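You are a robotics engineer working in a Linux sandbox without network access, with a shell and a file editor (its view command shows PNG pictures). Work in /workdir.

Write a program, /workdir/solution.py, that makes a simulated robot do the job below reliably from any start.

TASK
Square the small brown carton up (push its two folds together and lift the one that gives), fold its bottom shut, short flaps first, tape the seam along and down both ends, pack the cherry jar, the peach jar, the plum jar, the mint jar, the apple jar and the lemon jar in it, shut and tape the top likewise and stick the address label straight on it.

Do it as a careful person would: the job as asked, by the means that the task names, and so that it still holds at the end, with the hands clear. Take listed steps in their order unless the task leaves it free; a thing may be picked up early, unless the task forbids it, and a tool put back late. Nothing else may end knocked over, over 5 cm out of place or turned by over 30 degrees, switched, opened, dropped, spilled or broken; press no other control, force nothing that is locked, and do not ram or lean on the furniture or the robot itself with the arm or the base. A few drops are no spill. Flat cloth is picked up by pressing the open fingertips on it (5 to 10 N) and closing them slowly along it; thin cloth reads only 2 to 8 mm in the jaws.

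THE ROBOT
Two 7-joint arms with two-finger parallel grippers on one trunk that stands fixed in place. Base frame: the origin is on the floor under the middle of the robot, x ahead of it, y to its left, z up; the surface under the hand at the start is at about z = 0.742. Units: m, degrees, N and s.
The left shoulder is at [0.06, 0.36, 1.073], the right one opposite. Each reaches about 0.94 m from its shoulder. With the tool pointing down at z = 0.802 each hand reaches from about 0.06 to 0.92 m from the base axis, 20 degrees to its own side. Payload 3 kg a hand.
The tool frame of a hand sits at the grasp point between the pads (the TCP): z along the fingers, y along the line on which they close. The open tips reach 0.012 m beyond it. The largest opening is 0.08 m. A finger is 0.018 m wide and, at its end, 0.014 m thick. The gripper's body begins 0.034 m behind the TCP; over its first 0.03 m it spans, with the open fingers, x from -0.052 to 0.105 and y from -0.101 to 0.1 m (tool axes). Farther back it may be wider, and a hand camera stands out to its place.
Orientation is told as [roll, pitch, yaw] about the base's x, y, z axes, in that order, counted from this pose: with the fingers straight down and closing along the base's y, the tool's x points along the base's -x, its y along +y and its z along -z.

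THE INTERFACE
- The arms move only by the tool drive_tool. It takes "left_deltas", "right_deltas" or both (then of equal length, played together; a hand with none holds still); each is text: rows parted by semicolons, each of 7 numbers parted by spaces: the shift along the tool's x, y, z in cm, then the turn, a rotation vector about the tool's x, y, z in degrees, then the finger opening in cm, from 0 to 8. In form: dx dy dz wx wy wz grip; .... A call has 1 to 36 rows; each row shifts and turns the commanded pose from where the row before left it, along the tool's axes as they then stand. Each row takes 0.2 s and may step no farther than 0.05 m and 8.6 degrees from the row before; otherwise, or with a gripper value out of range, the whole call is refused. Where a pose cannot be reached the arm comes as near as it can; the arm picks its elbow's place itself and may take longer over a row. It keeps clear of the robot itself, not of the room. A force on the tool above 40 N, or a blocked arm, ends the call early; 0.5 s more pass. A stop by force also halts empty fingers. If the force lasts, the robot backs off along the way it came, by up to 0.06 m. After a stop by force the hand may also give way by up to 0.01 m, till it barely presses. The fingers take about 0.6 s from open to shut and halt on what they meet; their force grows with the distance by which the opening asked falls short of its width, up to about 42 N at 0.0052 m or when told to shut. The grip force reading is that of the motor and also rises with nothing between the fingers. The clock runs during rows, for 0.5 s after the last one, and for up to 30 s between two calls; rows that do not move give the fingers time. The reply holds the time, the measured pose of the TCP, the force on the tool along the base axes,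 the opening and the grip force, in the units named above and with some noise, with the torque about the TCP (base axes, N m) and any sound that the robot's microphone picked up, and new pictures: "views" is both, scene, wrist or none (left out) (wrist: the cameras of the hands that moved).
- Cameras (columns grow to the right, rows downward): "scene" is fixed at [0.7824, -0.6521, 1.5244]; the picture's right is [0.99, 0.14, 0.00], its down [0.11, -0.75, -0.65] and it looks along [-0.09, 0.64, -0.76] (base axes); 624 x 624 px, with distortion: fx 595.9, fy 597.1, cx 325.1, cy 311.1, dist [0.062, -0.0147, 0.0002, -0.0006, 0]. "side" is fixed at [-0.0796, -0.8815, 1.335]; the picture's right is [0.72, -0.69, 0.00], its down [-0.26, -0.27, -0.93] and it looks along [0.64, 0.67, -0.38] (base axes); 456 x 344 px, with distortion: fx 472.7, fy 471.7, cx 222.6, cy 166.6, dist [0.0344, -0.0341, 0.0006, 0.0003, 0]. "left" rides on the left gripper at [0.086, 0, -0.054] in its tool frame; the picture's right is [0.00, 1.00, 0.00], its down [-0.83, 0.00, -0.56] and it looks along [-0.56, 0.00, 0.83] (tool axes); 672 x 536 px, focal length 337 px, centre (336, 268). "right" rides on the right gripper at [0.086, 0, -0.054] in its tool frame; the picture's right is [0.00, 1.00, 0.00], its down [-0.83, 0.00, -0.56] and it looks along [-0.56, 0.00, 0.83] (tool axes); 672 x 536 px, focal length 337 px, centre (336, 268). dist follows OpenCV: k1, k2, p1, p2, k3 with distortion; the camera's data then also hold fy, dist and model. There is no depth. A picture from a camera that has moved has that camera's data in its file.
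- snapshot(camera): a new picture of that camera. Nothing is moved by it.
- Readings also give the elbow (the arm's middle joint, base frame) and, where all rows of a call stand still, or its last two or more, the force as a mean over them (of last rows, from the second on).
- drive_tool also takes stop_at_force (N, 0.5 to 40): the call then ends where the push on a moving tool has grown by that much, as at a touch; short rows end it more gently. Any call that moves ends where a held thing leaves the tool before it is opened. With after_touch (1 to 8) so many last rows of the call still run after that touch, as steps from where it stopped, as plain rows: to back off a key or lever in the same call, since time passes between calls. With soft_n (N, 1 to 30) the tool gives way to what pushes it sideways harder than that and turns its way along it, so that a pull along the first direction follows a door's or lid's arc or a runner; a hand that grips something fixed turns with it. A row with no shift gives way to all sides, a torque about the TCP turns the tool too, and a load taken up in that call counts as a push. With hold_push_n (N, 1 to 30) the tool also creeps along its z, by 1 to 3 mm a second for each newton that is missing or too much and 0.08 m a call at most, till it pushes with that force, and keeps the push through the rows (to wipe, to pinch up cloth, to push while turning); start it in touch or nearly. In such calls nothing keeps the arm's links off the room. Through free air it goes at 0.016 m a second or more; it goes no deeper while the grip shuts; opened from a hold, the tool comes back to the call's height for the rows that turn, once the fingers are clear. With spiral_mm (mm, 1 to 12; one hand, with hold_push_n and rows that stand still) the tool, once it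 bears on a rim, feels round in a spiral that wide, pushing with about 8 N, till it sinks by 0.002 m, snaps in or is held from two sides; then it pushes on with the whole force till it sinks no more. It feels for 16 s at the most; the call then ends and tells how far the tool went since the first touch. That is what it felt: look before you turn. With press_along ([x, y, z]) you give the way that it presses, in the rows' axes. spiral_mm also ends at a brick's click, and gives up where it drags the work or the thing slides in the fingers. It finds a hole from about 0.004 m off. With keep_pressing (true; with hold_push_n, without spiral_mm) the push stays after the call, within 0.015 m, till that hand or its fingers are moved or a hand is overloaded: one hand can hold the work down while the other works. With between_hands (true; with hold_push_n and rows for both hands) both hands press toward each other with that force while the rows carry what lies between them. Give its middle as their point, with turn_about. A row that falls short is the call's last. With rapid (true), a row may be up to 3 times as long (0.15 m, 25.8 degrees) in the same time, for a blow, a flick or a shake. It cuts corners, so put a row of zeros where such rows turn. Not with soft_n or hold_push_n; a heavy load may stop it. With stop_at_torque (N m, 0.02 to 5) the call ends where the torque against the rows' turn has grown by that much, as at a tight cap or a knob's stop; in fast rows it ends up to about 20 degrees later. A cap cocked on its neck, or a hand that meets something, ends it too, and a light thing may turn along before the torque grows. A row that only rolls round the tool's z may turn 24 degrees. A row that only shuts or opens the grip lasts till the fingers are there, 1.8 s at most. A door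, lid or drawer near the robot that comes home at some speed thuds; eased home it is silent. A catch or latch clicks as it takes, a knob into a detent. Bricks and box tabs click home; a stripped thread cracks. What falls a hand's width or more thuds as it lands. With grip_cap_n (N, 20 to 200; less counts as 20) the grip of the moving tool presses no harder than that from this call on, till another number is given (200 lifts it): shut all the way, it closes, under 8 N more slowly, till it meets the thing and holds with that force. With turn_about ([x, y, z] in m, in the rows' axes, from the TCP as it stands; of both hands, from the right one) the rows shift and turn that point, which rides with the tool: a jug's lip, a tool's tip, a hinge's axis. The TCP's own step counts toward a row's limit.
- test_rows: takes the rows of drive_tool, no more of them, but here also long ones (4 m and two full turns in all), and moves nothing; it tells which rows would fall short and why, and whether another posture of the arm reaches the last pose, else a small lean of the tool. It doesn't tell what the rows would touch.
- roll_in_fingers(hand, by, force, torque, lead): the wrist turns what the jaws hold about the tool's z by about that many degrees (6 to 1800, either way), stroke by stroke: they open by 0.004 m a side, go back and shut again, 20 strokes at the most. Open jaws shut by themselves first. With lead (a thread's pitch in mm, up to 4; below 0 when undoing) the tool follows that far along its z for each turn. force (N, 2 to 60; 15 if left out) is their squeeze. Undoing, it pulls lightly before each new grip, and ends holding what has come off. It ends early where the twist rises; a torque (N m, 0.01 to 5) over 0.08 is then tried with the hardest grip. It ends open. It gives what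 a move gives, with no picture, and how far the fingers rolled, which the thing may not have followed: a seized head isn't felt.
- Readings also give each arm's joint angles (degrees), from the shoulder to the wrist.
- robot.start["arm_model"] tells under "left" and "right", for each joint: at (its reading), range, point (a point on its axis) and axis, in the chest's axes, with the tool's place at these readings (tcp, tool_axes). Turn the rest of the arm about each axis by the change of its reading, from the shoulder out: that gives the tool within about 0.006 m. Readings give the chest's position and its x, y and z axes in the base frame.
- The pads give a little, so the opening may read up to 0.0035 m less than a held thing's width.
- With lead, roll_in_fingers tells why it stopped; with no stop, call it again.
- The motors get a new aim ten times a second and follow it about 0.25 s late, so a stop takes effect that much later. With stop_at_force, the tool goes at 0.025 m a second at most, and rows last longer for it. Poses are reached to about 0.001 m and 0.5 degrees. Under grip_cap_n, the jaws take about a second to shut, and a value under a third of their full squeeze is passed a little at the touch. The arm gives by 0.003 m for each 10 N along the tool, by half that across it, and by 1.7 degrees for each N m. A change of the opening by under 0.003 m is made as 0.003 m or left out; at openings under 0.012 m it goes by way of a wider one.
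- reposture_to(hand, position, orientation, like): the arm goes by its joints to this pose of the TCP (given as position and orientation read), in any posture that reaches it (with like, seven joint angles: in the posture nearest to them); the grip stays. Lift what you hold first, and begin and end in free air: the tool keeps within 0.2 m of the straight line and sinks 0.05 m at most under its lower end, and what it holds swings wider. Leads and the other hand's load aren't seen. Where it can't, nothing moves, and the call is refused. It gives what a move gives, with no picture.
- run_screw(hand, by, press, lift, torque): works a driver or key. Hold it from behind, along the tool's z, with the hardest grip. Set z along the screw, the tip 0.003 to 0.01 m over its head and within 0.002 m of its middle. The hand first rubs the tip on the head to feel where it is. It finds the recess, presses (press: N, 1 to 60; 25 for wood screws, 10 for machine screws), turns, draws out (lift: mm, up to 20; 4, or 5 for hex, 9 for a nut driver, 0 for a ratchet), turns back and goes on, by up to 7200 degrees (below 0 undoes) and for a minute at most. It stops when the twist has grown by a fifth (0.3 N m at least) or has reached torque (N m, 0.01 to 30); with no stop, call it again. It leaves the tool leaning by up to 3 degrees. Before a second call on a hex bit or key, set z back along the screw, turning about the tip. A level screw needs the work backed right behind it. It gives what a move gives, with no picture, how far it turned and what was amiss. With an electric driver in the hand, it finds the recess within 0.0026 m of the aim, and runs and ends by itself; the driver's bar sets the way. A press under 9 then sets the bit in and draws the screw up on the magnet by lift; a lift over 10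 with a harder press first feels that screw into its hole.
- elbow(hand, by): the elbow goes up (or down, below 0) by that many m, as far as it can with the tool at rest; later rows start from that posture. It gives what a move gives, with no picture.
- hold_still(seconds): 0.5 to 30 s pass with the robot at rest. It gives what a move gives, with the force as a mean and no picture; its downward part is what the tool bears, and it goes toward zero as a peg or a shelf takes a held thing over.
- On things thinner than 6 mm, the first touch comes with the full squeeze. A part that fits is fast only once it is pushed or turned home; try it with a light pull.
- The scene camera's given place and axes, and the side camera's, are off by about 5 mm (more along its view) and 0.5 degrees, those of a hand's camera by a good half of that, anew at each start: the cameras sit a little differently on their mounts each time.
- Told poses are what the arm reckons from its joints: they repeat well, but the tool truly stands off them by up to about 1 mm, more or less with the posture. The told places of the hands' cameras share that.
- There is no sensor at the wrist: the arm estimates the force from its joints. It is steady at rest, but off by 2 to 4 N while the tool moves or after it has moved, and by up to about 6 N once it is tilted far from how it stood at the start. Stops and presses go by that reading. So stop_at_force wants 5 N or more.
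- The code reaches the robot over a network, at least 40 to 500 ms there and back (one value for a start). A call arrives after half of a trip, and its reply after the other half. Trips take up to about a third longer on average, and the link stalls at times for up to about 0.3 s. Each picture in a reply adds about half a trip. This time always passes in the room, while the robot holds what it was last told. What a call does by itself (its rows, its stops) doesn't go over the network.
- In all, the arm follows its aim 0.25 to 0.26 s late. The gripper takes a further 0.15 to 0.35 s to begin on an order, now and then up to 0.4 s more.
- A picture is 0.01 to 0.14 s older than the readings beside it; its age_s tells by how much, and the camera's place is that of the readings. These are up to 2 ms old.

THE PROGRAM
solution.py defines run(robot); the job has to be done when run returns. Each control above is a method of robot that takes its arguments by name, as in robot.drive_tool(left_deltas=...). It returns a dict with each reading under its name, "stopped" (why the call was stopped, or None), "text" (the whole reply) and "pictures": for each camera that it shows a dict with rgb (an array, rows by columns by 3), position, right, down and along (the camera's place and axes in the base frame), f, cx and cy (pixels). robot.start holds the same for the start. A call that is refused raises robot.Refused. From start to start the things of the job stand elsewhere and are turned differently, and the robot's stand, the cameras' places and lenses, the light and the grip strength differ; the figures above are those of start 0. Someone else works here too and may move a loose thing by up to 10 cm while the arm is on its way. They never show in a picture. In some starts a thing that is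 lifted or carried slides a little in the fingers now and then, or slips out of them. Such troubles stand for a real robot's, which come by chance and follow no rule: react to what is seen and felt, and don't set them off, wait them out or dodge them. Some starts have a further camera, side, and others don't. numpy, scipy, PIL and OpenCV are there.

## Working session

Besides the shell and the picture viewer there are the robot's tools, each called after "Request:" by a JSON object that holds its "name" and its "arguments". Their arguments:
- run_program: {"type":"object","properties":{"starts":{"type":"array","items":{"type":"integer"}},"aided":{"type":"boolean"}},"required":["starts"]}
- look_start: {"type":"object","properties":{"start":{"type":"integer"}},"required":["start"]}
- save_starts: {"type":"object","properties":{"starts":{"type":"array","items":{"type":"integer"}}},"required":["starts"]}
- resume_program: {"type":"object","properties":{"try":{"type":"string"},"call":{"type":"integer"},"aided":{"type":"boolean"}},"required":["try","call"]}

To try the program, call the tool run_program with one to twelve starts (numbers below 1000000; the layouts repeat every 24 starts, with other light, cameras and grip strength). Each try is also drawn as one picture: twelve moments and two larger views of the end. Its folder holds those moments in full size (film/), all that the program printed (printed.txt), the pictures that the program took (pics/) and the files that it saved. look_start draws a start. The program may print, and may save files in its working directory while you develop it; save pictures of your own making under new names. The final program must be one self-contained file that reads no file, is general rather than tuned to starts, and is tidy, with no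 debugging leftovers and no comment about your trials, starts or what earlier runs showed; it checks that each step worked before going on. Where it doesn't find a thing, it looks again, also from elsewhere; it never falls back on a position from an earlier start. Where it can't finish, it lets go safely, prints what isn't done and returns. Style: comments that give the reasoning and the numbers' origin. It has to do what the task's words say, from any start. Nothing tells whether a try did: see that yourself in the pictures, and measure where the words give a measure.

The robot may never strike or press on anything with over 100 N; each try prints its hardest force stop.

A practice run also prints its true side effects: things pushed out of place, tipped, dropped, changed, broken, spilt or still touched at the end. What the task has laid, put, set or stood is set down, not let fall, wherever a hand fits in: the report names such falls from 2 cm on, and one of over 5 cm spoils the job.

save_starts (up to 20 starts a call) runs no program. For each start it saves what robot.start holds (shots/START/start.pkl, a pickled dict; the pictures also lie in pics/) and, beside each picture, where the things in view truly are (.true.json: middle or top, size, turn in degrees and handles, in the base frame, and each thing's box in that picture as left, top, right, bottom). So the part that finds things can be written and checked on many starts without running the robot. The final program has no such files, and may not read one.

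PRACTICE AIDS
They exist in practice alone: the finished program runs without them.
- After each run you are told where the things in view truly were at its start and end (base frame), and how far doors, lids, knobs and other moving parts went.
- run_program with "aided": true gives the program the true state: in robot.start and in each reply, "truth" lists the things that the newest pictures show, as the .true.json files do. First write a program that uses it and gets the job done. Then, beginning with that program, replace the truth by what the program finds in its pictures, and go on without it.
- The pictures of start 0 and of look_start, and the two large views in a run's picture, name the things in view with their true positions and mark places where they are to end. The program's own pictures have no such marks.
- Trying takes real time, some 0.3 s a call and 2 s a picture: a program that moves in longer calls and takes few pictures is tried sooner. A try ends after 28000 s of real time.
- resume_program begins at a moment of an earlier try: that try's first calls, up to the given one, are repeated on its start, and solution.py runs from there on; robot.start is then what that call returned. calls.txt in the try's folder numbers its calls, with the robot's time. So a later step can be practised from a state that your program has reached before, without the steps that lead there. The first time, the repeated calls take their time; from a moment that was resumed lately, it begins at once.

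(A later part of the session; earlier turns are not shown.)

Request:
{"name": "run_program", "arguments": {"starts": [96,97,98,99,100,101,102,103,104,105,106,107], "aided": true}}

```text
start 96: the program ran to its end; ended at 1013 s after 588 calls; force stops 0; side effects: none; picture: runs/078_start96/film.png
truly, at the start (base frame, m): small brown carton middle [0.71, 0.045, 0.744], turned -90.0 degrees; cherry jar middle [0.645, 0.215, 0.77], turned -105.0 degrees; small brown carton inside top [0.67, 0.045, 0.82], turned -90.0 degrees; peach jar middle [0.736, 0.18, 0.77], turned -87.0 degrees; plum jar middle [0.809, 0.215, 0.77], turned -91.0 degrees; mint jar middle [0.636, -0.4, 0.77], turned -87.0 degrees; apple jar middle [0.667, -0.257, 0.77], turned -166.0 degrees; lemon jar middle [0.897, -0.303, 0.77], turned -11.0 degrees; address label middle [0.76, -0.395, 0.817], turned -90.0 degrees; red tape gun middle [0.759, 0.349, 0.771], turned 10.0 degrees; small brown carton left bottom flap middle [0.63, 0.075, 0.75], turned to 0.0 degrees (shut 90.0, open 0.0); small brown carton left wall middle [0.71, 0.075, 0.75], turned to 2.0 degrees (shut 90.0, open 0.0); small brown carton front bottom flap middle [0.626, 0.045, 0.744], turned to 0.0 degrees (shut 90.0, open 0.0); label feeder middle [0.786, -0.395, 0.779], turned -90.0 degrees; small brown carton right bottom flap middle [0.63, -0.135, 0.746], turned to -0.0 degrees (shut 90.0, open 0.0); small brown carton left top flap middle [0.79, 0.075, 0.75], turned to 0.0 degrees (shut 90.0, open 0.0)
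truly, at the end (base frame, m): small brown carton middle [0.639, -0.045, 0.789], turned -160.0 degrees; cherry jar middle [0.619, 0.002, 0.773], turned -91.0 degrees; small brown carton inside top [0.613, 0.027, 0.75], turned -160.0 degrees; peach jar middle [0.601, 0.053, 0.773], turned -102.0 degrees; plum jar middle [0.64, 0.092, 0.777], turned -59.0 degrees; mint jar middle [0.66, 0.031, 0.777], turned -63.0 degrees; apple jar middle [0.579, -0.036, 0.777], turned 9.0 degrees; lemon jar middle [0.558, 0.025, 0.777], turned 96.0 degrees; address label middle [0.623, -0.005, 0.837], turned -70.0 degrees; small brown carton back top flap middle [0.597, 0.062, 0.835], turned to 90.2 degrees (shut 90.0, open 0.0); small brown carton back wall middle [0.584, 0.098, 0.789], turned to 91.1 degrees (shut 90.0, open 0.0); small brown carton left top flap middle [0.677, 0.049, 0.831], turned to 89.9 degrees (shut 90.0, open 0.0); small brown carton right top flap middle [0.547, 0.004, 0.831], turned to 89.9 degrees (shut 90.0, open 0.0); label feeder middle [0.786, -0.395, 0.779], turned -90.0 degrees; red tape gun middle [0.774, 0.347, 0.771], turned 7.0 degrees; small brown carton front top flap middle [0.626, -0.01, 0.835], turned to 90.2 degrees (shut 90.0, open 0.0)
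truly, parts that move: small brown carton left bottom flap turns from 90 (shut) to 0 (open) degrees: 0 at the start, 0 to 110.2 on the way, 89.7 at the end; small brown carton left wall turns from 90 (shut) to 0 (open) degrees: 2 at the start, 2 to 135 on the way, 88.9 at the end; small brown carton front bottom flap turns from 90 (shut) to 0 (open) degrees: 0 at the start, -148.5 to 90.3 on the way, 90 at the end; small brown carton right bottom flap turns from 90 (shut) to 0 (open) degrees: -0 at the start, -0 to 109.6 on the way, 89.7 at the end; small brown carton left top flap turns from 90 (shut) to 0 (open) degrees: 0 at the start, -1.3 to 102.8 on the way, 89.9 at the end; small brown carton right wall turns from 90 (shut) to 0 (open) degrees: 2 at the start, 2 to 135 on the way, 88.9 at the end; small brown carton front top flap turns from 90 (shut) to 0 (open) degrees: 0 at the start, -148 to 90.3 on the way, 90.2 at the end; small brown carton back bottom flap turns from 90 (shut) to 0 (open) degrees: 0 at the start, -150 to 90.3 on the way, 90 at the end

start 97: the program ran to its end; ended at 200 s after 146 calls; force stops 1, the hardest at 40 N; side effects: none; picture: runs/078_start97/film.png
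truly, at the start (base frame, m): small brown carton middle [0.642, 0.169, 0.744], turned -77.0 degrees; cherry jar middle [0.625, 0.364, 0.77], turned -122.0 degrees; small brown carton inside top [0.603, 0.16, 0.82], turned -77.0 degrees; peach jar middle [0.719, 0.382, 0.77], turned -5.0 degrees; plum jar middle [0.796, 0.363, 0.77], turned 80.0 degrees; mint jar middle [0.663, -0.206, 0.77], turned -48.0 degrees; apple jar middle [0.766, -0.108, 0.77], turned 106.0 degrees; lemon jar middle [0.9, -0.147, 0.77], turned 32.0 degrees; address label middle [0.76, -0.245, 0.817], turned -90.0 degrees; small brown carton left wall middle [0.635, 0.199, 0.75], turned to 2.0 degrees (shut 90.0, open 0.0); small brown carton left bottom flap middle [0.557, 0.18, 0.75], turned to 0.0 degrees (shut 90.0, open 0.0); small brown carton left top flap middle [0.713, 0.217, 0.75], turned to 0.0 degrees (shut 90.0, open 0.0); small brown carton front bottom flap middle [0.56, 0.15, 0.744], turned to 0.0 degrees (shut 90.0, open 0.0); small brown carton front top flap middle [0.723, 0.189, 0.744], turned to 0.0 degrees (shut 90.0, open 0.0); label feeder middle [0.786, -0.245, 0.779], turned -90.0 degrees; small brown carton right bottom flap middle [0.606, -0.024, 0.746], turned to -0.0 degrees (shut 90.0, open 0.0)
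truly, at the end (base frame, m): small brown carton middle [0.641, 0.182, 0.744], turned -77.0 degrees; cherry jar middle [0.587, 0.473, 0.77], turned -59.0 degrees; small brown carton inside top [0.603, 0.173, 0.82], turned -77.0 degrees; peach jar middle [0.587, 0.543, 0.77], turned 30.0 degrees; plum jar middle [0.796, 0.363, 0.77], turned 80.0 degrees; mint jar middle [0.663, -0.206, 0.77], turned -48.0 degrees; apple jar middle [0.588, -0.227, 0.77], turned 56.0 degrees; lemon jar middle [0.627, -0.287, 0.77], turned 124.0 degrees; address label middle [0.76, -0.245, 0.817], turned -90.0 degrees; small brown carton back bottom flap middle [0.593, 0.02, 0.777], turned to 0.0 degrees (shut 90.0, open 0.0); small brown carton back wall middle [0.674, 0.039, 0.777], turned to 168.5 degrees (shut 90.0, open 0.0); small brown carton left bottom flap middle [0.556, 0.195, 0.763], turned to -0.0 degrees (shut 90.0, open 0.0); small brown carton front bottom flap middle [0.56, 0.163, 0.744], turned to 0.0 degrees (shut 90.0, open 0.0); small brown carton right bottom flap middle [0.604, -0.01, 0.759], turned to -0.1 degrees (shut 90.0, open 0.0); small brown carton left wall middle [0.634, 0.213, 0.763], turned to 11.5 degrees (shut 90.0, open 0.0); small brown carton right wall middle [0.681, 0.008, 0.759], turned to 11.5 degrees (shut 90.0, open 0.0)
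truly, parts that move: small brown carton left wall turns from 90 (shut) to 0 (open) degrees: 2 at the start, 2 to 49.6 on the way, 11.5 at the end; small brown carton left bottom flap turns from 90 (shut) to 0 (open) degrees: 0 at the start, 0 to 0 on the way, -0 at the end; small brown carton left top flap turns from 90 (shut) to 0 (open) degrees: 0 at the start, 0 to 0 on the way, 0 at the end; small brown carton front bottom flap turns from 90 (shut) to 0 (open) degrees: 0 at the start, 0 to 0 on the way, 0 at the end; small brown carton front top flap turns from 90 (shut) to 0 (open) degrees: 0 at the start, 0 to 0 on the way, 0 at the end; small brown carton right bottom flap turns from 90 (shut) to 0 (open) degrees: -0 at the start, -0.1 to -0 on the way, -0.1 at the end; small brown carton right wall turns from 90 (shut) to 0 (open) degrees: 2 at the start, 2 to 49.6 on the way, 11.5 at the end; small brown carton back wall turns from 90 (shut) to 0 (open) degrees: 178 at the start, 130.4 to 178 on the way, 168.5 at the end

start 98: the program ran to its end; ended at 933 s after 507 calls; force stops 0; side effects: none; picture: runs/078_start98/film.png
truly, at the start (base frame, m): small brown carton middle [0.644, 0.107, 0.744], turned -89.0 degrees; cherry jar middle [0.597, 0.315, 0.77], turned 15.0 degrees; small brown carton inside top [0.604, 0.107, 0.82], turned -89.0 degrees; peach jar middle [0.686, 0.281, 0.77], turned -89.0 degrees; plum jar middle [0.786, 0.284, 0.77], turned -80.0 degrees; mint jar middle [0.66, -0.287, 0.77], turned -102.0 degrees; apple jar middle [0.563, -0.226, 0.77], turned 66.0 degrees; lemon jar middle [0.804, -0.218, 0.77], turned -120.0 degrees; address label middle [0.769, -0.336, 0.817], turned -98.0 degrees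; small brown carton left bottom flap middle [0.563, 0.136, 0.75], turned to 0.0 degrees (shut 90.0, open 0.0); small brown carton front bottom flap middle [0.56, 0.106, 0.744], turned to 0.0 degrees (shut 90.0, open 0.0); small brown carton right bottom flap middle [0.567, -0.074, 0.746], turned to -0.0 degrees (shut 90.0, open 0.0); small brown carton right wall middle [0.647, -0.073, 0.746], turned to 2.0 degrees (shut 90.0, open 0.0); small brown carton left wall middle [0.643, 0.137, 0.75], turned to 2.0 degrees (shut 90.0, open 0.0); small brown carton back bottom flap middle [0.563, -0.044, 0.753], turned to 0.0 degrees (shut 90.0, open 0.0); small brown carton back wall middle [0.646, -0.043, 0.753], turned to 178.0 degrees (shut 90.0, open 0.0)
truly, at the end (base frame, m): small brown carton middle [0.645, -0.047, 0.789], turned -160.0 degrees; cherry jar middle [0.632, 0.002, 0.773], turned -48.0 degrees; peach jar middle [0.611, 0.053, 0.773], turned -86.0 degrees; plum jar middle [0.65, 0.092, 0.777], turned -59.0 degrees; mint jar middle [0.671, 0.03, 0.777], turned -107.0 degrees; apple jar middle [0.591, -0.034, 0.777], turned -126.0 degrees; lemon jar middle [0.57, 0.027, 0.777], turned 46.0 degrees; address label middle [0.63, -0.006, 0.837], turned -70.0 degrees; small brown carton back top flap middle [0.606, 0.062, 0.835], turned to 90.2 degrees (shut 90.0, open 0.0); small brown carton back wall middle [0.593, 0.097, 0.789], turned to 89.8 degrees (shut 90.0, open 0.0); label feeder middle [0.795, -0.339, 0.779], turned -99.0 degrees; small brown carton left top flap middle [0.684, 0.049, 0.831], turned to 89.9 degrees (shut 90.0, open 0.0); small brown carton right top flap middle [0.555, 0.001, 0.831], turned to 89.9 degrees (shut 90.0, open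 0.0); small brown carton front top flap middle [0.632, -0.011, 0.835], turned to 90.2 degrees (shut 90.0, open 0.0); red tape gun middle [0.811, 0.431, 0.771], turned 0.0 degrees; small brown carton right wall middle [0.519, -0.011, 0.789], turned to 90.2 degrees (shut 90.0, open 0.0)
truly, parts that move: small brown carton left bottom flap turns from 90 (shut) to 0 (open) degrees: 0 at the start, 0 to 110.5 on the way, 89.7 at the end; small brown carton front bottom flap turns from 90 (shut) to 0 (open) degrees: 0 at the start, -147 to 90.3 on the way, 90 at the end; small brown carton right bottom flap turns from 90 (shut) to 0 (open) degrees: -0 at the start, -0 to 109.4 on the way, 89.7 at the end; small brown carton right wall turns from 90 (shut) to 0 (open) degrees: 2 at the start, 2 to 135 on the way, 90.2 at the end; small brown carton left wall turns from 90 (shut) to 0 (open) degrees: 2 at the start, 2 to 135 on the way, 90.2 at the end; small brown carton back bottom flap turns from 90 (shut) to 0 (open) degrees: 0 at the start, -151.4 to 90.3 on the way, 90 at the end; small brown carton back wall turns from 90 (shut) to 0 (open) degrees: 178 at the start, 45 to 178 on the way, 89.8 at the end; small brown carton left top flap turns from 90 (shut) to 0 (open) degrees: 0 at the start, -1 to 104.4 on the way, 89.9 at the end

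start 99: the program ran to its end; ended at 996 s after 516 calls; force stops 0; side effects: none; picture: runs/078_start99/film.png
truly, at the start (base frame, m): small brown carton middle [0.699, 0.082, 0.744], turned -97.0 degrees; cherry jar middle [0.6, 0.291, 0.77], turned -119.0 degrees; small brown carton inside top [0.659, 0.087, 0.82], turned -97.0 degrees; peach jar middle [0.722, 0.243, 0.77], turned -94.0 degrees; plum jar middle [0.849, 0.288, 0.77], turned -115.0 degrees; mint jar middle [0.641, -0.232, 0.77], turned 66.0 degrees; apple jar middle [0.932, -0.306, 0.77], turned -37.0 degrees; lemon jar middle [0.775, -0.238, 0.77], turned 177.0 degrees; address label middle [0.731, -0.343, 0.817], turned -95.0 degrees; small brown carton left bottom flap middle [0.623, 0.122, 0.75], turned to 0.0 degrees (shut 90.0, open 0.0); small brown carton left wall middle [0.703, 0.112, 0.75], turned to 2.0 degrees (shut 90.0, open 0.0); small brown carton front bottom flap middle [0.616, 0.093, 0.744], turned to 0.0 degrees (shut 90.0, open 0.0); small brown carton left top flap middle [0.782, 0.102, 0.75], turned to 0.0 degrees (shut 90.0, open 0.0); small brown carton front top flap middle [0.782, 0.071, 0.744], turned to 0.0 degrees (shut 90.0, open 0.0); label feeder middle [0.757, -0.346, 0.779], turned -95.0 degrees; small brown carton back bottom flap middle [0.596, -0.056, 0.753], turned to 0.0 degrees (shut 90.0, open 0.0)
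truly, at the end (base frame, m): small brown carton middle [0.639, -0.046, 0.789], turned -160.0 degrees; cherry jar middle [0.62, 0.0, 0.773], turned -103.0 degrees; small brown carton inside top [0.612, 0.026, 0.75], turned -160.0 degrees; peach jar middle [0.601, 0.051, 0.773], turned -77.0 degrees; plum jar middle [0.639, 0.089, 0.777], turned -82.0 degrees; mint jar middle [0.663, 0.029, 0.777], turned 59.0 degrees; apple jar middle [0.582, -0.038, 0.777], turned -81.0 degrees; lemon jar middle [0.56, 0.023, 0.777], turned -38.0 degrees; address label middle [0.624, -0.006, 0.837], turned -69.0 degrees; label feeder middle [0.757, -0.346, 0.779], turned -95.0 degrees; small brown carton back top flap middle [0.597, 0.062, 0.835], turned to 90.2 degrees (shut 90.0, open 0.0); small brown carton back wall middle [0.584, 0.098, 0.789], turned to 90.9 degrees (shut 90.0, open 0.0); small brown carton left top flap middle [0.676, 0.049, 0.831], turned to 89.9 degrees (shut 90.0, open 0.0); small brown carton front top flap middle [0.626, -0.01, 0.835], turned to 90.2 degrees (shut 90.0, open 0.0); small brown carton right top flap middle [0.547, 0.003, 0.831], turned to 89.9 degrees (shut 90.0, open 0.0); small brown carton right wall middle [0.511, -0.011, 0.789], turned to 89.1 degrees (shut 90.0, open 0.0)
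truly, parts that move: small brown carton left bottom flap turns from 90 (shut) to 0 (open) degrees: 0 at the start, 0 to 108.8 on the way, 89.7 at the end; small brown carton left wall turns from 90 (shut) to 0 (open) degrees: 2 at the start, 2 to 135 on the way, 89.1 at the end; small brown carton front bottom flap turns from 90 (shut) to 0 (open) degrees: 0 at the start, -148 to 90.3 on the way, 90 at the end; small brown carton left top flap turns from 90 (shut) to 0 (open) degrees: 0 at the start, -1.2 to 104 on the way, 89.9 at the end; small brown carton front top flap turns from 90 (shut) to 0 (open) degrees: 0 at the start, -147.8 to 90.3 on the way, 90.2 at the end; small brown carton back bottom flap turns from 90 (shut) to 0 (open) degrees: 0 at the start, -150.1 to 90.3 on the way, 90 at the end; small brown carton right wall turns from 90 (shut) to 0 (open) degrees: 2 at the start, 2 to 135 on the way, 89.1 at the end; small brown carton right top flap turns from 90 (shut) to 0 (open) degrees: -0 at the start, -0 to 103.6 on the way, 89.9 at the end

start 100: the program ran to its end; ended at 400 s after 229 calls; force stops 1, the hardest at 40 N; side effects: none; picture: runs/078_start100/film.png
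truly, at the start (base frame, m): small brown carton middle [0.721, 0.116, 0.744], turned -90.0 degrees; cherry jar middle [0.621, 0.315, 0.77], turned 120.0 degrees; small brown carton inside top [0.682, 0.116, 0.82], turned -90.0 degrees; peach jar middle [0.725, 0.323, 0.77], turned -114.0 degrees; plum jar middle [0.802, 0.328, 0.77], turned -101.0 degrees; mint jar middle [0.758, -0.18, 0.77], turned -51.0 degrees; apple jar middle [0.653, -0.295, 0.77], turned 51.0 degrees; lemon jar middle [0.601, -0.168, 0.77], turned -74.0 degrees; address label middle [0.873, -0.242, 0.817], turned -92.0 degrees; small brown carton left bottom flap middle [0.641, 0.145, 0.75], turned to 0.0 degrees (shut 90.0, open 0.0); small brown carton right bottom flap middle [0.643, -0.065, 0.746], turned to -0.0 degrees (shut 90.0, open 0.0); small brown carton front bottom flap middle [0.638, 0.115, 0.744], turned to 0.0 degrees (shut 90.0, open 0.0); small brown carton back bottom flap middle [0.639, -0.035, 0.753], turned to 0.0 degrees (shut 90.0, open 0.0); small brown carton right wall middle [0.723, -0.064, 0.746], turned to 2.0 degrees (shut 90.0, open 0.0); small brown carton back wall middle [0.722, -0.034, 0.753], turned to 178.0 degrees (shut 90.0, open 0.0); small brown carton left wall middle [0.721, 0.146, 0.75], turned to 2.0 degrees (shut 90.0, open 0.0)
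truly, at the end (base frame, m): small brown carton middle [0.245, -0.05, 0.096], turned 95.0 degrees; cherry jar middle [0.591, 0.321, 0.77], turned 120.0 degrees; peach jar middle [0.592, 0.391, 0.77], turned -70.0 degrees; plum jar middle [0.592, 0.461, 0.77], turned -88.0 degrees; mint jar middle [0.59, -0.329, 0.77], turned -53.0 degrees; apple jar middle [0.653, -0.295, 0.77], turned 51.0 degrees; lemon jar middle [0.591, -0.229, 0.77], turned -80.0 degrees; address label middle [0.873, -0.242, 0.817], turned -92.0 degrees; carton leaflet middle [0.969, 0.058, 0.875], turned -93.0 degrees; red tape gun middle [0.625, 0.104, 0.785], turned 4.0 degrees; label feeder middle [0.899, -0.242, 0.779], turned -92.0 degrees
truly, parts that move: small brown carton left bottom flap turns from 90 (shut) to 0 (open) degrees: 0 at the start, 0 to 109.2 on the way, 90 at the end; small brown carton right bottom flap turns from 90 (shut) to 0 (open) degrees: -0 at the start, -0 to 108.7 on the way, 90 at the end; small brown carton front bottom flap turns from 90 (shut) to 0 (open) degrees: 0 at the start, -147.9 to 90.3 on the way, 90.3 at the end; small brown carton back bottom flap turns from 90 (shut) to 0 (open) degrees: 0 at the start, -150.7 to 90.3 on the way, 90.2 at the end; small brown carton right wall turns from 90 (shut) to 0 (open) degrees: 2 at the start, 2 to 135 on the way, 89.5 at the end; small brown carton back wall turns from 90 (shut) to 0 (open) degrees: 178 at the start, 45 to 178 on the way, 90.5 at the end; small brown carton left wall turns from 90 (shut) to 0 (open) degrees: 2 at the start, 2 to 135 on the way, 89.5 at the end; small brown carton left top flap turns from 90 (shut) to 0 (open) degrees: 0 at the start, 0 to 0 on the way, 0 at the end

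start 101: the program ran to its end; ended at 816 s after 484 calls; force stops 0; side effects: none; picture: runs/078_start101/film.png
truly, at the start (base frame, m): small brown carton middle [0.67, 0.028, 0.744], turned -77.0 degrees; cherry jar middle [0.715, 0.182, 0.77], turned 10.0 degrees; small brown carton inside top [0.632, 0.019, 0.82], turned -77.0 degrees; peach jar middle [0.63, 0.229, 0.77], turned 66.0 degrees; plum jar middle [0.86, 0.209, 0.77], turned -73.0 degrees; mint jar middle [0.627, -0.344, 0.77], turned -48.0 degrees; apple jar middle [0.711, -0.26, 0.77], turned -56.0 degrees; lemon jar middle [0.79, -0.292, 0.77], turned -173.0 degrees; address label middle [0.783, -0.394, 0.817], turned -91.0 degrees; small brown carton left wall middle [0.664, 0.057, 0.75], turned to 2.0 degrees (shut 90.0, open 0.0); small brown carton left bottom flap middle [0.586, 0.04, 0.75], turned to 0.0 degrees (shut 90.0, open 0.0); small brown carton left top flap middle [0.742, 0.074, 0.75], turned to 0.0 degrees (shut 90.0, open 0.0); small brown carton front bottom flap middle [0.588, 0.009, 0.744], turned to 0.0 degrees (shut 90.0, open 0.0); small brown carton front top flap middle [0.752, 0.046, 0.744], turned to 0.0 degrees (shut 90.0, open 0.0); red tape gun middle [0.851, 0.36, 0.771], turned 6.0 degrees; small brown carton back bottom flap middle [0.621, -0.137, 0.753], turned to 0.0 degrees (shut 90.0, open 0.0)
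truly, at the end (base frame, m): small brown carton middle [0.647, -0.046, 0.789], turned -154.0 degrees; cherry jar middle [0.623, -0.002, 0.773], turned -13.0 degrees; small brown carton inside top [0.614, 0.023, 0.75], turned -154.0 degrees; peach jar middle [0.6, 0.049, 0.773], turned 54.0 degrees; plum jar middle [0.637, 0.091, 0.777], turned -76.0 degrees; mint jar middle [0.662, 0.032, 0.777], turned -82.0 degrees; apple jar middle [0.589, -0.043, 0.777], turned 149.0 degrees; lemon jar middle [0.561, 0.015, 0.777], turned -41.0 degrees; address label middle [0.783, -0.394, 0.817], turned -91.0 degrees; small brown carton front top flap middle [0.639, -0.029, 0.869], turned to 28.4 degrees (shut 90.0, open 0.0); small brown carton back top flap middle [0.587, 0.076, 0.869], turned to 27.7 degrees (shut 90.0, open 0.0); small brown carton left top flap middle [0.676, 0.053, 0.835], turned to 84.8 degrees (shut 90.0, open 0.0); small brown carton right top flap middle [0.551, -0.007, 0.835], turned to 84.7 degrees (shut 90.0, open 0.0); small brown carton back wall middle [0.58, 0.092, 0.789], turned to 90.4 degrees (shut 90.0, open 0.0); small brown carton left wall middle [0.71, 0.07, 0.789], turned to 89.6 degrees (shut 90.0, open 0.0); small brown carton right wall middle [0.517, -0.023, 0.789], turned to 89.6 degrees (shut 90.0, open 0.0)
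truly, parts that move: small brown carton left wall turns from 90 (shut) to 0 (open) degrees: 2 at the start, 2 to 135 on the way, 89.6 at the end; small brown carton left bottom flap turns from 90 (shut) to 0 (open) degrees: 0 at the start, 0 to 110.7 on the way, 89.7 at the end; small brown carton left top flap turns from 90 (shut) to 0 (open) degrees: 0 at the start, -0.9 to 102.5 on the way, 84.8 at the end; small brown carton front bottom flap turns from 90 (shut) to 0 (open) degrees: 0 at the start, -147.6 to 90.3 on the way, 90 at the end; small brown carton front top flap turns from 90 (shut) to 0 (open) degrees: 0 at the start, -148 to 90.3 on the way, 28.4 at the end; small brown carton back bottom flap turns from 90 (shut) to 0 (open) degrees: 0 at the start, -150.7 to 90.4 on the way, 90 at the end; small brown carton right bottom flap turns from 90 (shut) to 0 (open) degrees: -0 at the start, -0 to 109.4 on the way, 89.7 at the end; small brown carton right wall turns from 90 (shut) to 0 (open) degrees: 2 at the start, 2 to 135 on the way, 89.6 at the end

start 102: the program ran to its end; ended at 97 s after 69 calls; force stops 0; side effects: none; picture: runs/078_start102/film.png
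truly, at the start (base frame, m): small brown carton middle [0.641, 0.176, 0.744], turned -75.0 degrees; cherry jar middle [0.636, 0.385, 0.77], turned -150.0 degrees; small brown carton inside top [0.603, 0.166, 0.82], turned -75.0 degrees; peach jar middle [0.712, 0.369, 0.77], turned 165.0 degrees; plum jar middle [0.844, 0.391, 0.77], turned -76.0 degrees; mint jar middle [0.88, -0.159, 0.77], turned 85.0 degrees; apple jar middle [0.773, -0.122, 0.77], turned -103.0 degrees; lemon jar middle [0.632, -0.213, 0.77], turned -64.0 degrees; address label middle [0.737, -0.235, 0.817], turned -83.0 degrees; small brown carton left bottom flap middle [0.556, 0.185, 0.75], turned to 0.0 degrees (shut 90.0, open 0.0); small brown carton front bottom flap middle [0.56, 0.155, 0.744], turned to 0.0 degrees (shut 90.0, open 0.0); small brown carton left wall middle [0.633, 0.205, 0.75], turned to 2.0 degrees (shut 90.0, open 0.0); small brown carton right bottom flap middle [0.61, -0.018, 0.746], turned to -0.0 degrees (shut 90.0, open 0.0); small brown carton back bottom flap middle [0.598, 0.01, 0.753], turned to 0.0 degrees (shut 90.0, open 0.0); small brown carton right wall middle [0.687, 0.002, 0.746], turned to 2.0 degrees (shut 90.0, open 0.0); small brown carton left top flap middle [0.71, 0.226, 0.75], turned to 0.0 degrees (shut 90.0, open 0.0)
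truly, at the end (base frame, m): small brown carton middle [0.641, 0.176, 0.744], turned -75.0 degrees; cherry jar middle [0.64, 0.416, 0.77], turned -147.0 degrees; small brown carton inside top [0.603, 0.166, 0.82], turned -75.0 degrees; peach jar middle [0.59, 0.555, 0.77], turned 169.0 degrees; plum jar middle [0.844, 0.391, 0.77], turned -76.0 degrees; mint jar middle [0.88, -0.158, 0.77], turned 85.0 degrees; apple jar middle [0.788, -0.106, 0.77], turned -125.0 degrees; lemon jar middle [0.632, -0.213, 0.77], turned -64.0 degrees; address label middle [0.737, -0.235, 0.817], turned -83.0 degrees; label feeder middle [0.762, -0.232, 0.779], turned -83.0 degrees; carton leaflet middle [0.974, 0.12, 0.875], turned -90.0 degrees; small brown carton right top flap middle [0.764, 0.023, 0.746], turned to -0.0 degrees (shut 90.0, open 0.0); small brown carton back top flap middle [0.76, 0.053, 0.753], turned to 0.0 degrees (shut 90.0, open 0.0); small brown carton right wall middle [0.687, 0.002, 0.746], turned to 2.0 degrees (shut 90.0, open 0.0); small brown carton left bottom flap middle [0.556, 0.185, 0.75], turned to 0.0 degrees (shut 90.0, open 0.0); small brown carton left wall middle [0.633, 0.205, 0.75], turned to 2.0 degrees (shut 90.0, open 0.0)
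truly, parts that move: small brown carton left bottom flap turns from 90 (shut) to 0 (open) degrees: 0 at the start, 0 to 0 on the way, 0 at the end; small brown carton front bottom flap turns from 90 (shut) to 0 (open) degrees: 0 at the start, 0 to 0 on the way, 0 at the end; small brown carton left wall turns from 90 (shut) to 0 (open) degrees: 2 at the start, 2 to 2 on the way, 2 at the end; small brown carton right bottom flap turns from 90 (shut) to 0 (open) degrees: -0 at the start, -0 to -0 on the way, -0 at the end; small brown carton back bottom flap turns from 90 (shut) to 0 (open) degrees: 0 at the start, 0 to 0 on the way, 0 at the end; small brown carton right wall turns from 90 (shut) to 0 (open) degrees: 2 at the start, 2 to 2 on the way, 2 at the end; small brown carton left top flap turns from 90 (shut) to 0 (open) degrees: 0 at the start, 0 to 0 on the way, 0 at the end; small brown carton front top flap turns from 90 (shut) to 0 (open) degrees: 0 at the start, 0 to 0 on the way, 0 at the end

start 103: the program ran to its end; ended at 448 s after 255 calls; force stops 0; side effects: none; picture: runs/078_start103/film.png
truly, at the start (base frame, m): cherry jar middle [0.65, 0.376, 0.77], turned -99.0 degrees; small brown carton inside top [0.705, 0.195, 0.82], turned -99.0 degrees; peach jar middle [0.728, 0.356, 0.77], turned -123.0 degrees; plum jar middle [0.819, 0.377, 0.77], turned 93.0 degrees; mint jar middle [0.9, -0.191, 0.77], turned 174.0 degrees; apple jar middle [0.666, -0.093, 0.77], turned -64.0 degrees; lemon jar middle [0.687, -0.247, 0.77], turned 103.0 degrees; address label middle [0.767, -0.25, 0.817], turned -87.0 degrees; label feeder middle [0.793, -0.249, 0.779], turned -87.0 degrees; small brown carton right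 wall middle [0.715, 0.011, 0.746], turned to 2.0 degrees (shut 90.0, open 0.0); small brown carton right bottom flap middle [0.636, 0.024, 0.746], turned to -0.0 degrees (shut 90.0, open 0.0); small brown carton back wall middle [0.72, 0.041, 0.753], turned to 178.0 degrees (shut 90.0, open 0.0); small brown carton right top flap middle [0.794, -0.002, 0.746], turned to -0.0 degrees (shut 90.0, open 0.0); small brown carton back bottom flap middle [0.637, 0.054, 0.753], turned to 0.0 degrees (shut 90.0, open 0.0); small brown carton back top flap middle [0.803, 0.027, 0.753], turned to 0.0 degrees (shut 90.0, open 0.0); small brown carton left bottom flap middle [0.67, 0.231, 0.75], turned to 0.0 degrees (shut 90.0, open 0.0)
truly, at the end (base frame, m): small brown carton middle [0.655, -0.046, 0.863], turned 22.0 degrees; small brown carton inside top [0.627, 0.025, 0.903], turned 22.0 degrees; peach jar middle [0.589, 0.291, 0.77], turned -160.0 degrees; plum jar middle [0.589, 0.362, 0.77], turned 84.0 degrees; mint jar middle [0.639, -0.287, 0.77], turned -78.0 degrees; apple jar middle [0.59, -0.238, 0.77], turned -75.0 degrees; lemon jar middle [0.66, -0.209, 0.77], turned 84.0 degrees; address label middle [0.767, -0.25, 0.817], turned -87.0 degrees; small brown carton front bottom flap middle [0.641, -0.011, 0.909], turned to 90.2 degrees (shut 90.0, open 0.0); small brown carton left bottom flap middle [0.563, 0.0, 0.905], turned to 89.9 degrees (shut 90.0, open 0.0); small brown carton right bottom flap middle [0.691, 0.05, 0.905], turned to 89.9 degrees (shut 90.0, open 0.0); small brown carton back bottom flap middle [0.613, 0.061, 0.909], turned to 90.2 degrees (shut 90.0, open 0.0); small brown carton left wall middle [0.527, -0.014, 0.863], turned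 to 89.9 degrees (shut 90.0, open 0.0); small brown carton right wall middle [0.726, 0.065, 0.863], turned to 89.9 degrees (shut 90.0, open 0.0); small brown carton back wall middle [0.599, 0.097, 0.863], turned to 90.1 degrees (shut 90.0, open 0.0); small brown carton front top flap middle [0.655, -0.045, 0.78], turned to 1.9 degrees (shut 90.0, open 0.0)
truly, parts that move: small brown carton right wall turns from 90 (shut) to 0 (open) degrees: 2 at the start, 2 to 135 on the way, 89.9 at the end; small brown carton right bottom flap turns from 90 (shut) to 0 (open) degrees: -0 at the start, -0 to 109.7 on the way, 89.9 at the end; small brown carton back wall turns from 90 (shut) to 0 (open) degrees: 178 at the start, 45 to 178 on the way, 90.1 at the end; small brown carton right top flap turns from 90 (shut) to 0 (open) degrees: -0 at the start, -0 to 0.8 on the way, 0.8 at the end; small brown carton back bottom flap turns from 90 (shut) to 0 (open) degrees: 0 at the start, -150.3 to 90.3 on the way, 90.2 at the end; small brown carton back top flap turns from 90 (shut) to 0 (open) degrees: 0 at the start, 0 to 4.7 on the way, 4.7 at the end; small brown carton left bottom flap turns from 90 (shut) to 0 (open) degrees: 0 at the start, 0 to 109.4 on the way, 89.9 at the end; small brown carton left wall turns from 90 (shut) to 0 (open) degrees: 2 at the start, 2 to 135 on the way, 89.9 at the end

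start 104: the program ran to its end; ended at 887 s after 505 calls; force stops 0; side effects: none; picture: runs/078_start104/film.png
truly, at the start (base frame, m): small brown carton middle [0.67, 0.1, 0.744], turned -91.0 degrees; cherry jar middle [0.638, 0.264, 0.77], turned -98.0 degrees; small brown carton inside top [0.63, 0.101, 0.82], turned -91.0 degrees; peach jar middle [0.716, 0.28, 0.77], turned -7.0 degrees; plum jar middle [0.801, 0.249, 0.77], turned -87.0 degrees; mint jar middle [0.634, -0.266, 0.77], turned -154.0 degrees; apple jar middle [0.747, -0.244, 0.77], turned -178.0 degrees; lemon jar middle [0.819, -0.215, 0.77], turned 10.0 degrees; address label middle [0.76, -0.345, 0.817], turned -90.0 degrees; label feeder middle [0.786, -0.345, 0.779], turned -90.0 degrees; small brown carton left wall middle [0.67, 0.13, 0.75], turned to 2.0 degrees (shut 90.0, open 0.0); small brown carton left bottom flap middle [0.59, 0.131, 0.75], turned to 0.0 degrees (shut 90.0, open 0.0); small brown carton left top flap middle [0.75, 0.129, 0.75], turned to 0.0 degrees (shut 90.0, open 0.0); small brown carton front bottom flap middle [0.586, 0.101, 0.744], turned to 0.0 degrees (shut 90.0, open 0.0); small brown carton right wall middle [0.668, -0.08, 0.746], turned to 2.0 degrees (shut 90.0, open 0.0); small brown carton right bottom flap middle [0.588, -0.079, 0.746], turned to -0.0 degrees (shut 90.0, open 0.0)
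truly, at the end (base frame, m): small brown carton middle [0.641, -0.046, 0.789], turned -160.0 degrees; cherry jar middle [0.622, 0.002, 0.773], turned -81.0 degrees; small brown carton inside top [0.615, 0.026, 0.75], turned -160.0 degrees; peach jar middle [0.604, 0.054, 0.773], turned 7.0 degrees; plum jar middle [0.642, 0.092, 0.777], turned -59.0 degrees; mint jar middle [0.664, 0.03, 0.777], turned -166.0 degrees; apple jar middle [0.586, -0.035, 0.777], turned -47.0 degrees; lemon jar middle [0.562, 0.025, 0.777], turned -161.0 degrees; address label middle [0.626, -0.006, 0.837], turned -70.0 degrees; small brown carton back top flap middle [0.6, 0.062, 0.835], turned to 90.2 degrees (shut 90.0, open 0.0); label feeder middle [0.786, -0.345, 0.779], turned -90.0 degrees; small brown carton back wall middle [0.587, 0.098, 0.789], turned to 90.7 degrees (shut 90.0, open 0.0); small brown carton left top flap middle [0.678, 0.049, 0.831], turned to 89.8 degrees (shut 90.0, open 0.0); small brown carton right top flap middle [0.549, 0.003, 0.831], turned to 89.8 degrees (shut 90.0, open 0.0); small brown carton front top flap middle [0.628, -0.01, 0.835], turned to 90.2 degrees (shut 90.0, open 0.0); red tape gun middle [0.81, 0.433, 0.771], turned 14.0 degrees
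truly, parts that move: small brown carton left wall turns from 90 (shut) to 0 (open) degrees: 2 at the start, 2 to 135 on the way, 89.3 at the end; small brown carton left bottom flap turns from 90 (shut) to 0 (open) degrees: 0 at the start, 0 to 108.9 on the way, 89.7 at the end; small brown carton left top flap turns from 90 (shut) to 0 (open) degrees: 0 at the start, -1.1 to 103 on the way, 89.8 at the end; small brown carton front bottom flap turns from 90 (shut) to 0 (open) degrees: 0 at the start, -147.9 to 90.3 on the way, 90 at the end; small brown carton right wall turns from 90 (shut) to 0 (open) degrees: 2 at the start, 2 to 135 on the way, 89.3 at the end; small brown carton right bottom flap turns from 90 (shut) to 0 (open) degrees: -0 at the start, -0 to 109.9 on the way, 89.7 at the end; small brown carton right top flap turns from 90 (shut) to 0 (open) degrees: -0 at the start, -0 to 103.4 on the way, 89.8 at the end; small brown carton front top flap turns from 90 (shut) to 0 (open) degrees: 0 at the start, -148.7 to 90.3 on the way, 90.2 at the end

start 105: the program ran to its end; ended at 946 s after 503 calls; force stops 0; side effects: none; picture: runs/078_start105/film.png
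truly, at the start (base frame, m): small brown carton middle [0.648, 0.099, 0.744], turned -93.0 degrees; cherry jar middle [0.59, 0.268, 0.77], turned -58.0 degrees; small brown carton inside top [0.608, 0.101, 0.82], turned -93.0 degrees; peach jar middle [0.663, 0.275, 0.77], turned -178.0 degrees; plum jar middle [0.792, 0.257, 0.77], turned -112.0 degrees; mint jar middle [0.653, -0.222, 0.77], turned 56.0 degrees; apple jar middle [0.621, -0.304, 0.77], turned -119.0 degrees; lemon jar middle [0.728, -0.206, 0.77], turned 11.0 degrees; address label middle [0.754, -0.35, 0.817], turned -89.0 degrees; small brown carton right bottom flap middle [0.56, -0.077, 0.746], turned to -0.0 degrees (shut 90.0, open 0.0); small brown carton left bottom flap middle [0.57, 0.133, 0.75], turned to 0.0 degrees (shut 90.0, open 0.0); small brown carton back bottom flap middle [0.557, -0.046, 0.753], turned to 0.0 degrees (shut 90.0, open 0.0); small brown carton left wall middle [0.649, 0.13, 0.75], turned to 2.0 degrees (shut 90.0, open 0.0); small brown carton right wall middle [0.639, -0.081, 0.746], turned to 2.0 degrees (shut 90.0, open 0.0); small brown carton back wall middle [0.641, -0.05, 0.753], turned to 178.0 degrees (shut 90.0, open 0.0); small brown carton front bottom flap middle [0.564, 0.103, 0.744], turned to 0.0 degrees (shut 90.0, open 0.0)
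truly, at the end (base frame, m): small brown carton middle [0.634, -0.044, 0.789], turned -161.0 degrees; cherry jar middle [0.618, 0.001, 0.773], turned -80.0 degrees; small brown carton inside top [0.608, 0.028, 0.75], turned -161.0 degrees; peach jar middle [0.601, 0.052, 0.773], turned 152.0 degrees; plum jar middle [0.641, 0.09, 0.777], turned -82.0 degrees; mint jar middle [0.662, 0.028, 0.777], turned 69.0 degrees; apple jar middle [0.576, -0.037, 0.777], turned 75.0 degrees; lemon jar middle [0.555, 0.024, 0.777], turned -171.0 degrees; address label middle [0.62, -0.003, 0.837], turned -71.0 degrees; small brown carton back top flap middle [0.596, 0.065, 0.835], turned to 90.2 degrees (shut 90.0, open 0.0); label feeder middle [0.78, -0.349, 0.779], turned -89.0 degrees; small brown carton back wall middle [0.583, 0.101, 0.789], turned to 90.1 degrees (shut 90.0, open 0.0); red tape gun middle [0.768, 0.431, 0.771], turned 1.0 degrees; small brown carton left top flap middle [0.673, 0.051, 0.831], turned to 89.9 degrees (shut 90.0, open 0.0); small brown carton front top flap middle [0.621, -0.008, 0.835], turned to 90.2 degrees (shut 90.0, open 0.0); small brown carton right top flap middle [0.543, 0.006, 0.831], turned to 89.9 degrees (shut 90.0, open 0.0)
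truly, parts that move: small brown carton right bottom flap turns from 90 (shut) to 0 (open) degrees: -0 at the start, -0 to 109.5 on the way, 89.7 at the end; small brown carton left bottom flap turns from 90 (shut) to 0 (open) degrees: 0 at the start, 0 to 109.5 on the way, 89.7 at the end; small brown carton back bottom flap turns from 90 (shut) to 0 (open) degrees: 0 at the start, -150.4 to 90.3 on the way, 90 at the end; small brown carton left wall turns from 90 (shut) to 0 (open) degrees: 2 at the start, 2 to 135 on the way, 89.9 at the end; small brown carton right wall turns from 90 (shut) to 0 (open) degrees: 2 at the start, 2 to 135 on the way, 89.9 at the end; small brown carton back wall turns from 90 (shut) to 0 (open) degrees: 178 at the start, 45 to 178 on the way, 90.1 at the end; small brown carton front bottom flap turns from 90 (shut) to 0 (open) degrees: 0 at the start, -147.5 to 90.3 on the way, 90 at the end; small brown carton left top flap turns from 90 (shut) to 0 (open) degrees: 0 at the start, -1 to 103.3 on the way, 89.9 at the end

start 106: the program ran to its end; ended at 438 s after 241 calls; force stops 0; side effects: none; picture: runs/078_start106/film.png
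truly, at the start (base frame, m): small brown carton middle [0.66, 0.186, 0.744], turned -74.0 degrees; cherry jar middle [0.614, 0.364, 0.77], turned -24.0 degrees; small brown carton inside top [0.621, 0.175, 0.82], turned -74.0 degrees; peach jar middle [0.691, 0.346, 0.77], turned -88.0 degrees; plum jar middle [0.783, 0.357, 0.77], turned 14.0 degrees; mint jar middle [0.609, -0.12, 0.77], turned -52.0 degrees; apple jar middle [0.671, -0.212, 0.77], turned 102.0 degrees; lemon jar middle [0.767, -0.119, 0.77], turned 71.0 degrees; address label middle [0.872, -0.216, 0.817], turned -63.0 degrees; small brown carton right bottom flap middle [0.632, -0.009, 0.746], turned to -0.0 degrees (shut 90.0, open 0.0); small brown carton back bottom flap middle [0.62, 0.019, 0.753], turned to 0.0 degrees (shut 90.0, open 0.0); small brown carton right wall middle [0.709, 0.013, 0.746], turned to 2.0 degrees (shut 90.0, open 0.0); small brown carton left bottom flap middle [0.574, 0.193, 0.75], turned to 0.0 degrees (shut 90.0, open 0.0); small brown carton back wall middle [0.701, 0.042, 0.753], turned to 178.0 degrees (shut 90.0, open 0.0); small brown carton front bottom flap middle [0.579, 0.163, 0.744], turned to 0.0 degrees (shut 90.0, open 0.0); small brown carton right top flap middle [0.786, 0.035, 0.746], turned to -0.0 degrees (shut 90.0, open 0.0)
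truly, at the end (base frame, m): small brown carton middle [0.628, -0.074, 0.863], turned 24.0 degrees; cherry jar middle [0.592, 0.524, 0.77], turned 53.0 degrees; small brown carton inside top [0.596, -0.004, 0.903], turned 24.0 degrees; peach jar middle [0.631, 0.584, 0.77], turned -43.0 degrees; plum jar middle [0.783, 0.357, 0.77], turned 14.0 degrees; mint jar middle [0.593, -0.237, 0.77], turned -63.0 degrees; apple jar middle [0.671, -0.212, 0.77], turned 102.0 degrees; lemon jar middle [0.643, -0.286, 0.77], turned 74.0 degrees; address label middle [0.872, -0.216, 0.817], turned -63.0 degrees; small brown carton front bottom flap middle [0.612, -0.039, 0.909], turned to 90.0 degrees (shut 90.0, open 0.0); small brown carton right bottom flap middle [0.66, 0.025, 0.905], turned to 89.7 degrees (shut 90.0, open 0.0); small brown carton back bottom flap middle [0.584, 0.033, 0.909], turned to 90.0 degrees (shut 90.0, open 0.0); small brown carton left bottom flap middle [0.535, -0.032, 0.905], turned to 89.7 degrees (shut 90.0, open 0.0); small brown carton right wall middle [0.696, 0.04, 0.863], turned to 88.7 degrees (shut 90.0, open 0.0); small brown carton back wall middle [0.568, 0.068, 0.863], turned to 91.3 degrees (shut 90.0, open 0.0); small brown carton left wall middle [0.5, -0.047, 0.863], turned to 88.7 degrees (shut 90.0, open 0.0)
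truly, parts that move: small brown carton right bottom flap turns from 90 (shut) to 0 (open) degrees: -0 at the start, -0 to 110.3 on the way, 89.7 at the end; small brown carton back bottom flap turns from 90 (shut) to 0 (open) degrees: 0 at the start, -149.4 to 90.4 on the way, 90 at the end; small brown carton right wall turns from 90 (shut) to 0 (open) degrees: 2 at the start, 2 to 135 on the way, 88.7 at the end; small brown carton left bottom flap turns from 90 (shut) to 0 (open) degrees: 0 at the start, 0 to 109.5 on the way, 89.7 at the end; small brown carton back wall turns from 90 (shut) to 0 (open) degrees: 178 at the start, 45 to 178 on the way, 91.3 at the end; small brown carton front bottom flap turns from 90 (shut) to 0 (open) degrees: 0 at the start, -148.6 to 90.3 on the way, 90 at the end; small brown carton right top flap turns from 90 (shut) to 0 (open) degrees: -0 at the start, -0 to 0.6 on the way, 0.6 at the end; small brown carton left top flap turns from 90 (shut) to 0 (open) degrees: 0 at the start, 0 to 0 on the way, 0 at the end

start 107: the program ran to its end; ended at 489 s after 263 calls; force stops 1, the hardest at 40 N; side effects: none; picture: runs/078_start107/film.png
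truly, at the start (base frame, m): small brown carton middle [0.71, 0.195, 0.744], turned -90.0 degrees; cherry jar middle [0.626, 0.359, 0.77], turned -3.0 degrees; small brown carton inside top [0.67, 0.195, 0.82], turned -90.0 degrees; peach jar middle [0.705, 0.349, 0.77], turned -135.0 degrees; plum jar middle [0.828, 0.361, 0.77], turned 126.0 degrees; mint jar middle [0.587, -0.128, 0.77], turned -178.0 degrees; apple jar middle [0.792, -0.093, 0.77], turned -66.0 degrees; lemon jar middle [0.622, -0.194, 0.77], turned -3.0 degrees; address label middle [0.76, -0.245, 0.817], turned -90.0 degrees; small brown carton left bottom flap middle [0.63, 0.225, 0.75], turned to 0.0 degrees (shut 90.0, open 0.0); small brown carton front bottom flap middle [0.626, 0.195, 0.744], turned to 0.0 degrees (shut 90.0, open 0.0); small brown carton left wall middle [0.71, 0.225, 0.75], turned to 2.0 degrees (shut 90.0, open 0.0); label feeder middle [0.786, -0.245, 0.779], turned -90.0 degrees; small brown carton right bottom flap middle [0.63, 0.015, 0.746], turned to -0.0 degrees (shut 90.0, open 0.0); small brown carton back bottom flap middle [0.626, 0.045, 0.753], turned to 0.0 degrees (shut 90.0, open 0.0); small brown carton right wall middle [0.71, 0.014, 0.746], turned to 2.0 degrees (shut 90.0, open 0.0)
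truly, at the end (base frame, m): small brown carton middle [0.63, -0.04, 0.863], turned 14.0 degrees; cherry jar middle [0.589, 0.511, 0.77], turned -9.0 degrees; small brown carton inside top [0.61, 0.034, 0.903], turned 14.0 degrees; peach jar middle [0.589, 0.581, 0.77], turned -96.0 degrees; plum jar middle [0.661, 0.551, 0.77], turned 143.0 degrees; mint jar middle [0.589, -0.26, 0.77], turned -160.0 degrees; apple jar middle [0.779, -0.121, 0.77], turned -45.0 degrees; lemon jar middle [0.638, -0.21, 0.77], turned -4.0 degrees; address label middle [0.76, -0.245, 0.817], turned -90.0 degrees; small brown carton front bottom flap middle [0.625, -0.022, 0.943], turned to 28.5 degrees (shut 90.0, open 0.0); small brown carton back bottom flap middle [0.596, 0.091, 0.943], turned to 28.5 degrees (shut 90.0, open 0.0); small brown carton right bottom flap middle [0.677, 0.052, 0.909], turned to 84.2 degrees (shut 90.0, open 0.0); small brown carton left bottom flap middle [0.544, 0.017, 0.909], turned to 84.2 degrees (shut 90.0, open 0.0); small brown carton right wall middle [0.714, 0.061, 0.863], turned to 89.9 degrees (shut 90.0, open 0.0); small brown carton back wall middle [0.591, 0.109, 0.863], turned to 90.1 degrees (shut 90.0, open 0.0); small brown carton left wall middle [0.507, 0.008, 0.863], turned to 89.9 degrees (shut 90.0, open 0.0)
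truly, parts that move: small brown carton left bottom flap turns from 90 (shut) to 0 (open) degrees: 0 at the start, 0 to 108.1 on the way, 84.2 at the end; small brown carton front bottom flap turns from 90 (shut) to 0 (open) degrees: 0 at the start, -147.9 to 90.3 on the way, 28.5 at the end; small brown carton left wall turns from 90 (shut) to 0 (open) degrees: 2 at the start, 2 to 135 on the way, 89.9 at the end; small brown carton right bottom flap turns from 90 (shut) to 0 (open) degrees: -0 at the start, -0 to 109.5 on the way, 84.2 at the end; small brown carton back bottom flap turns from 90 (shut) to 0 (open) degrees: 0 at the start, -149.4 to 90.3 on the way, 28.5 at the end; small brown carton right wall turns from 90 (shut) to 0 (open) degrees: 2 at the start, 2 to 135 on the way, 89.9 at the end; small brown carton left top flap turns from 90 (shut) to 0 (open) degrees: 0 at the start, -1.3 to 0 on the way, -1.3 at the end; small brown carton right top flap turns from 90 (shut) to 0 (open) degrees: -0 at the start, -0 to -0 on the way, -0 at the end
```

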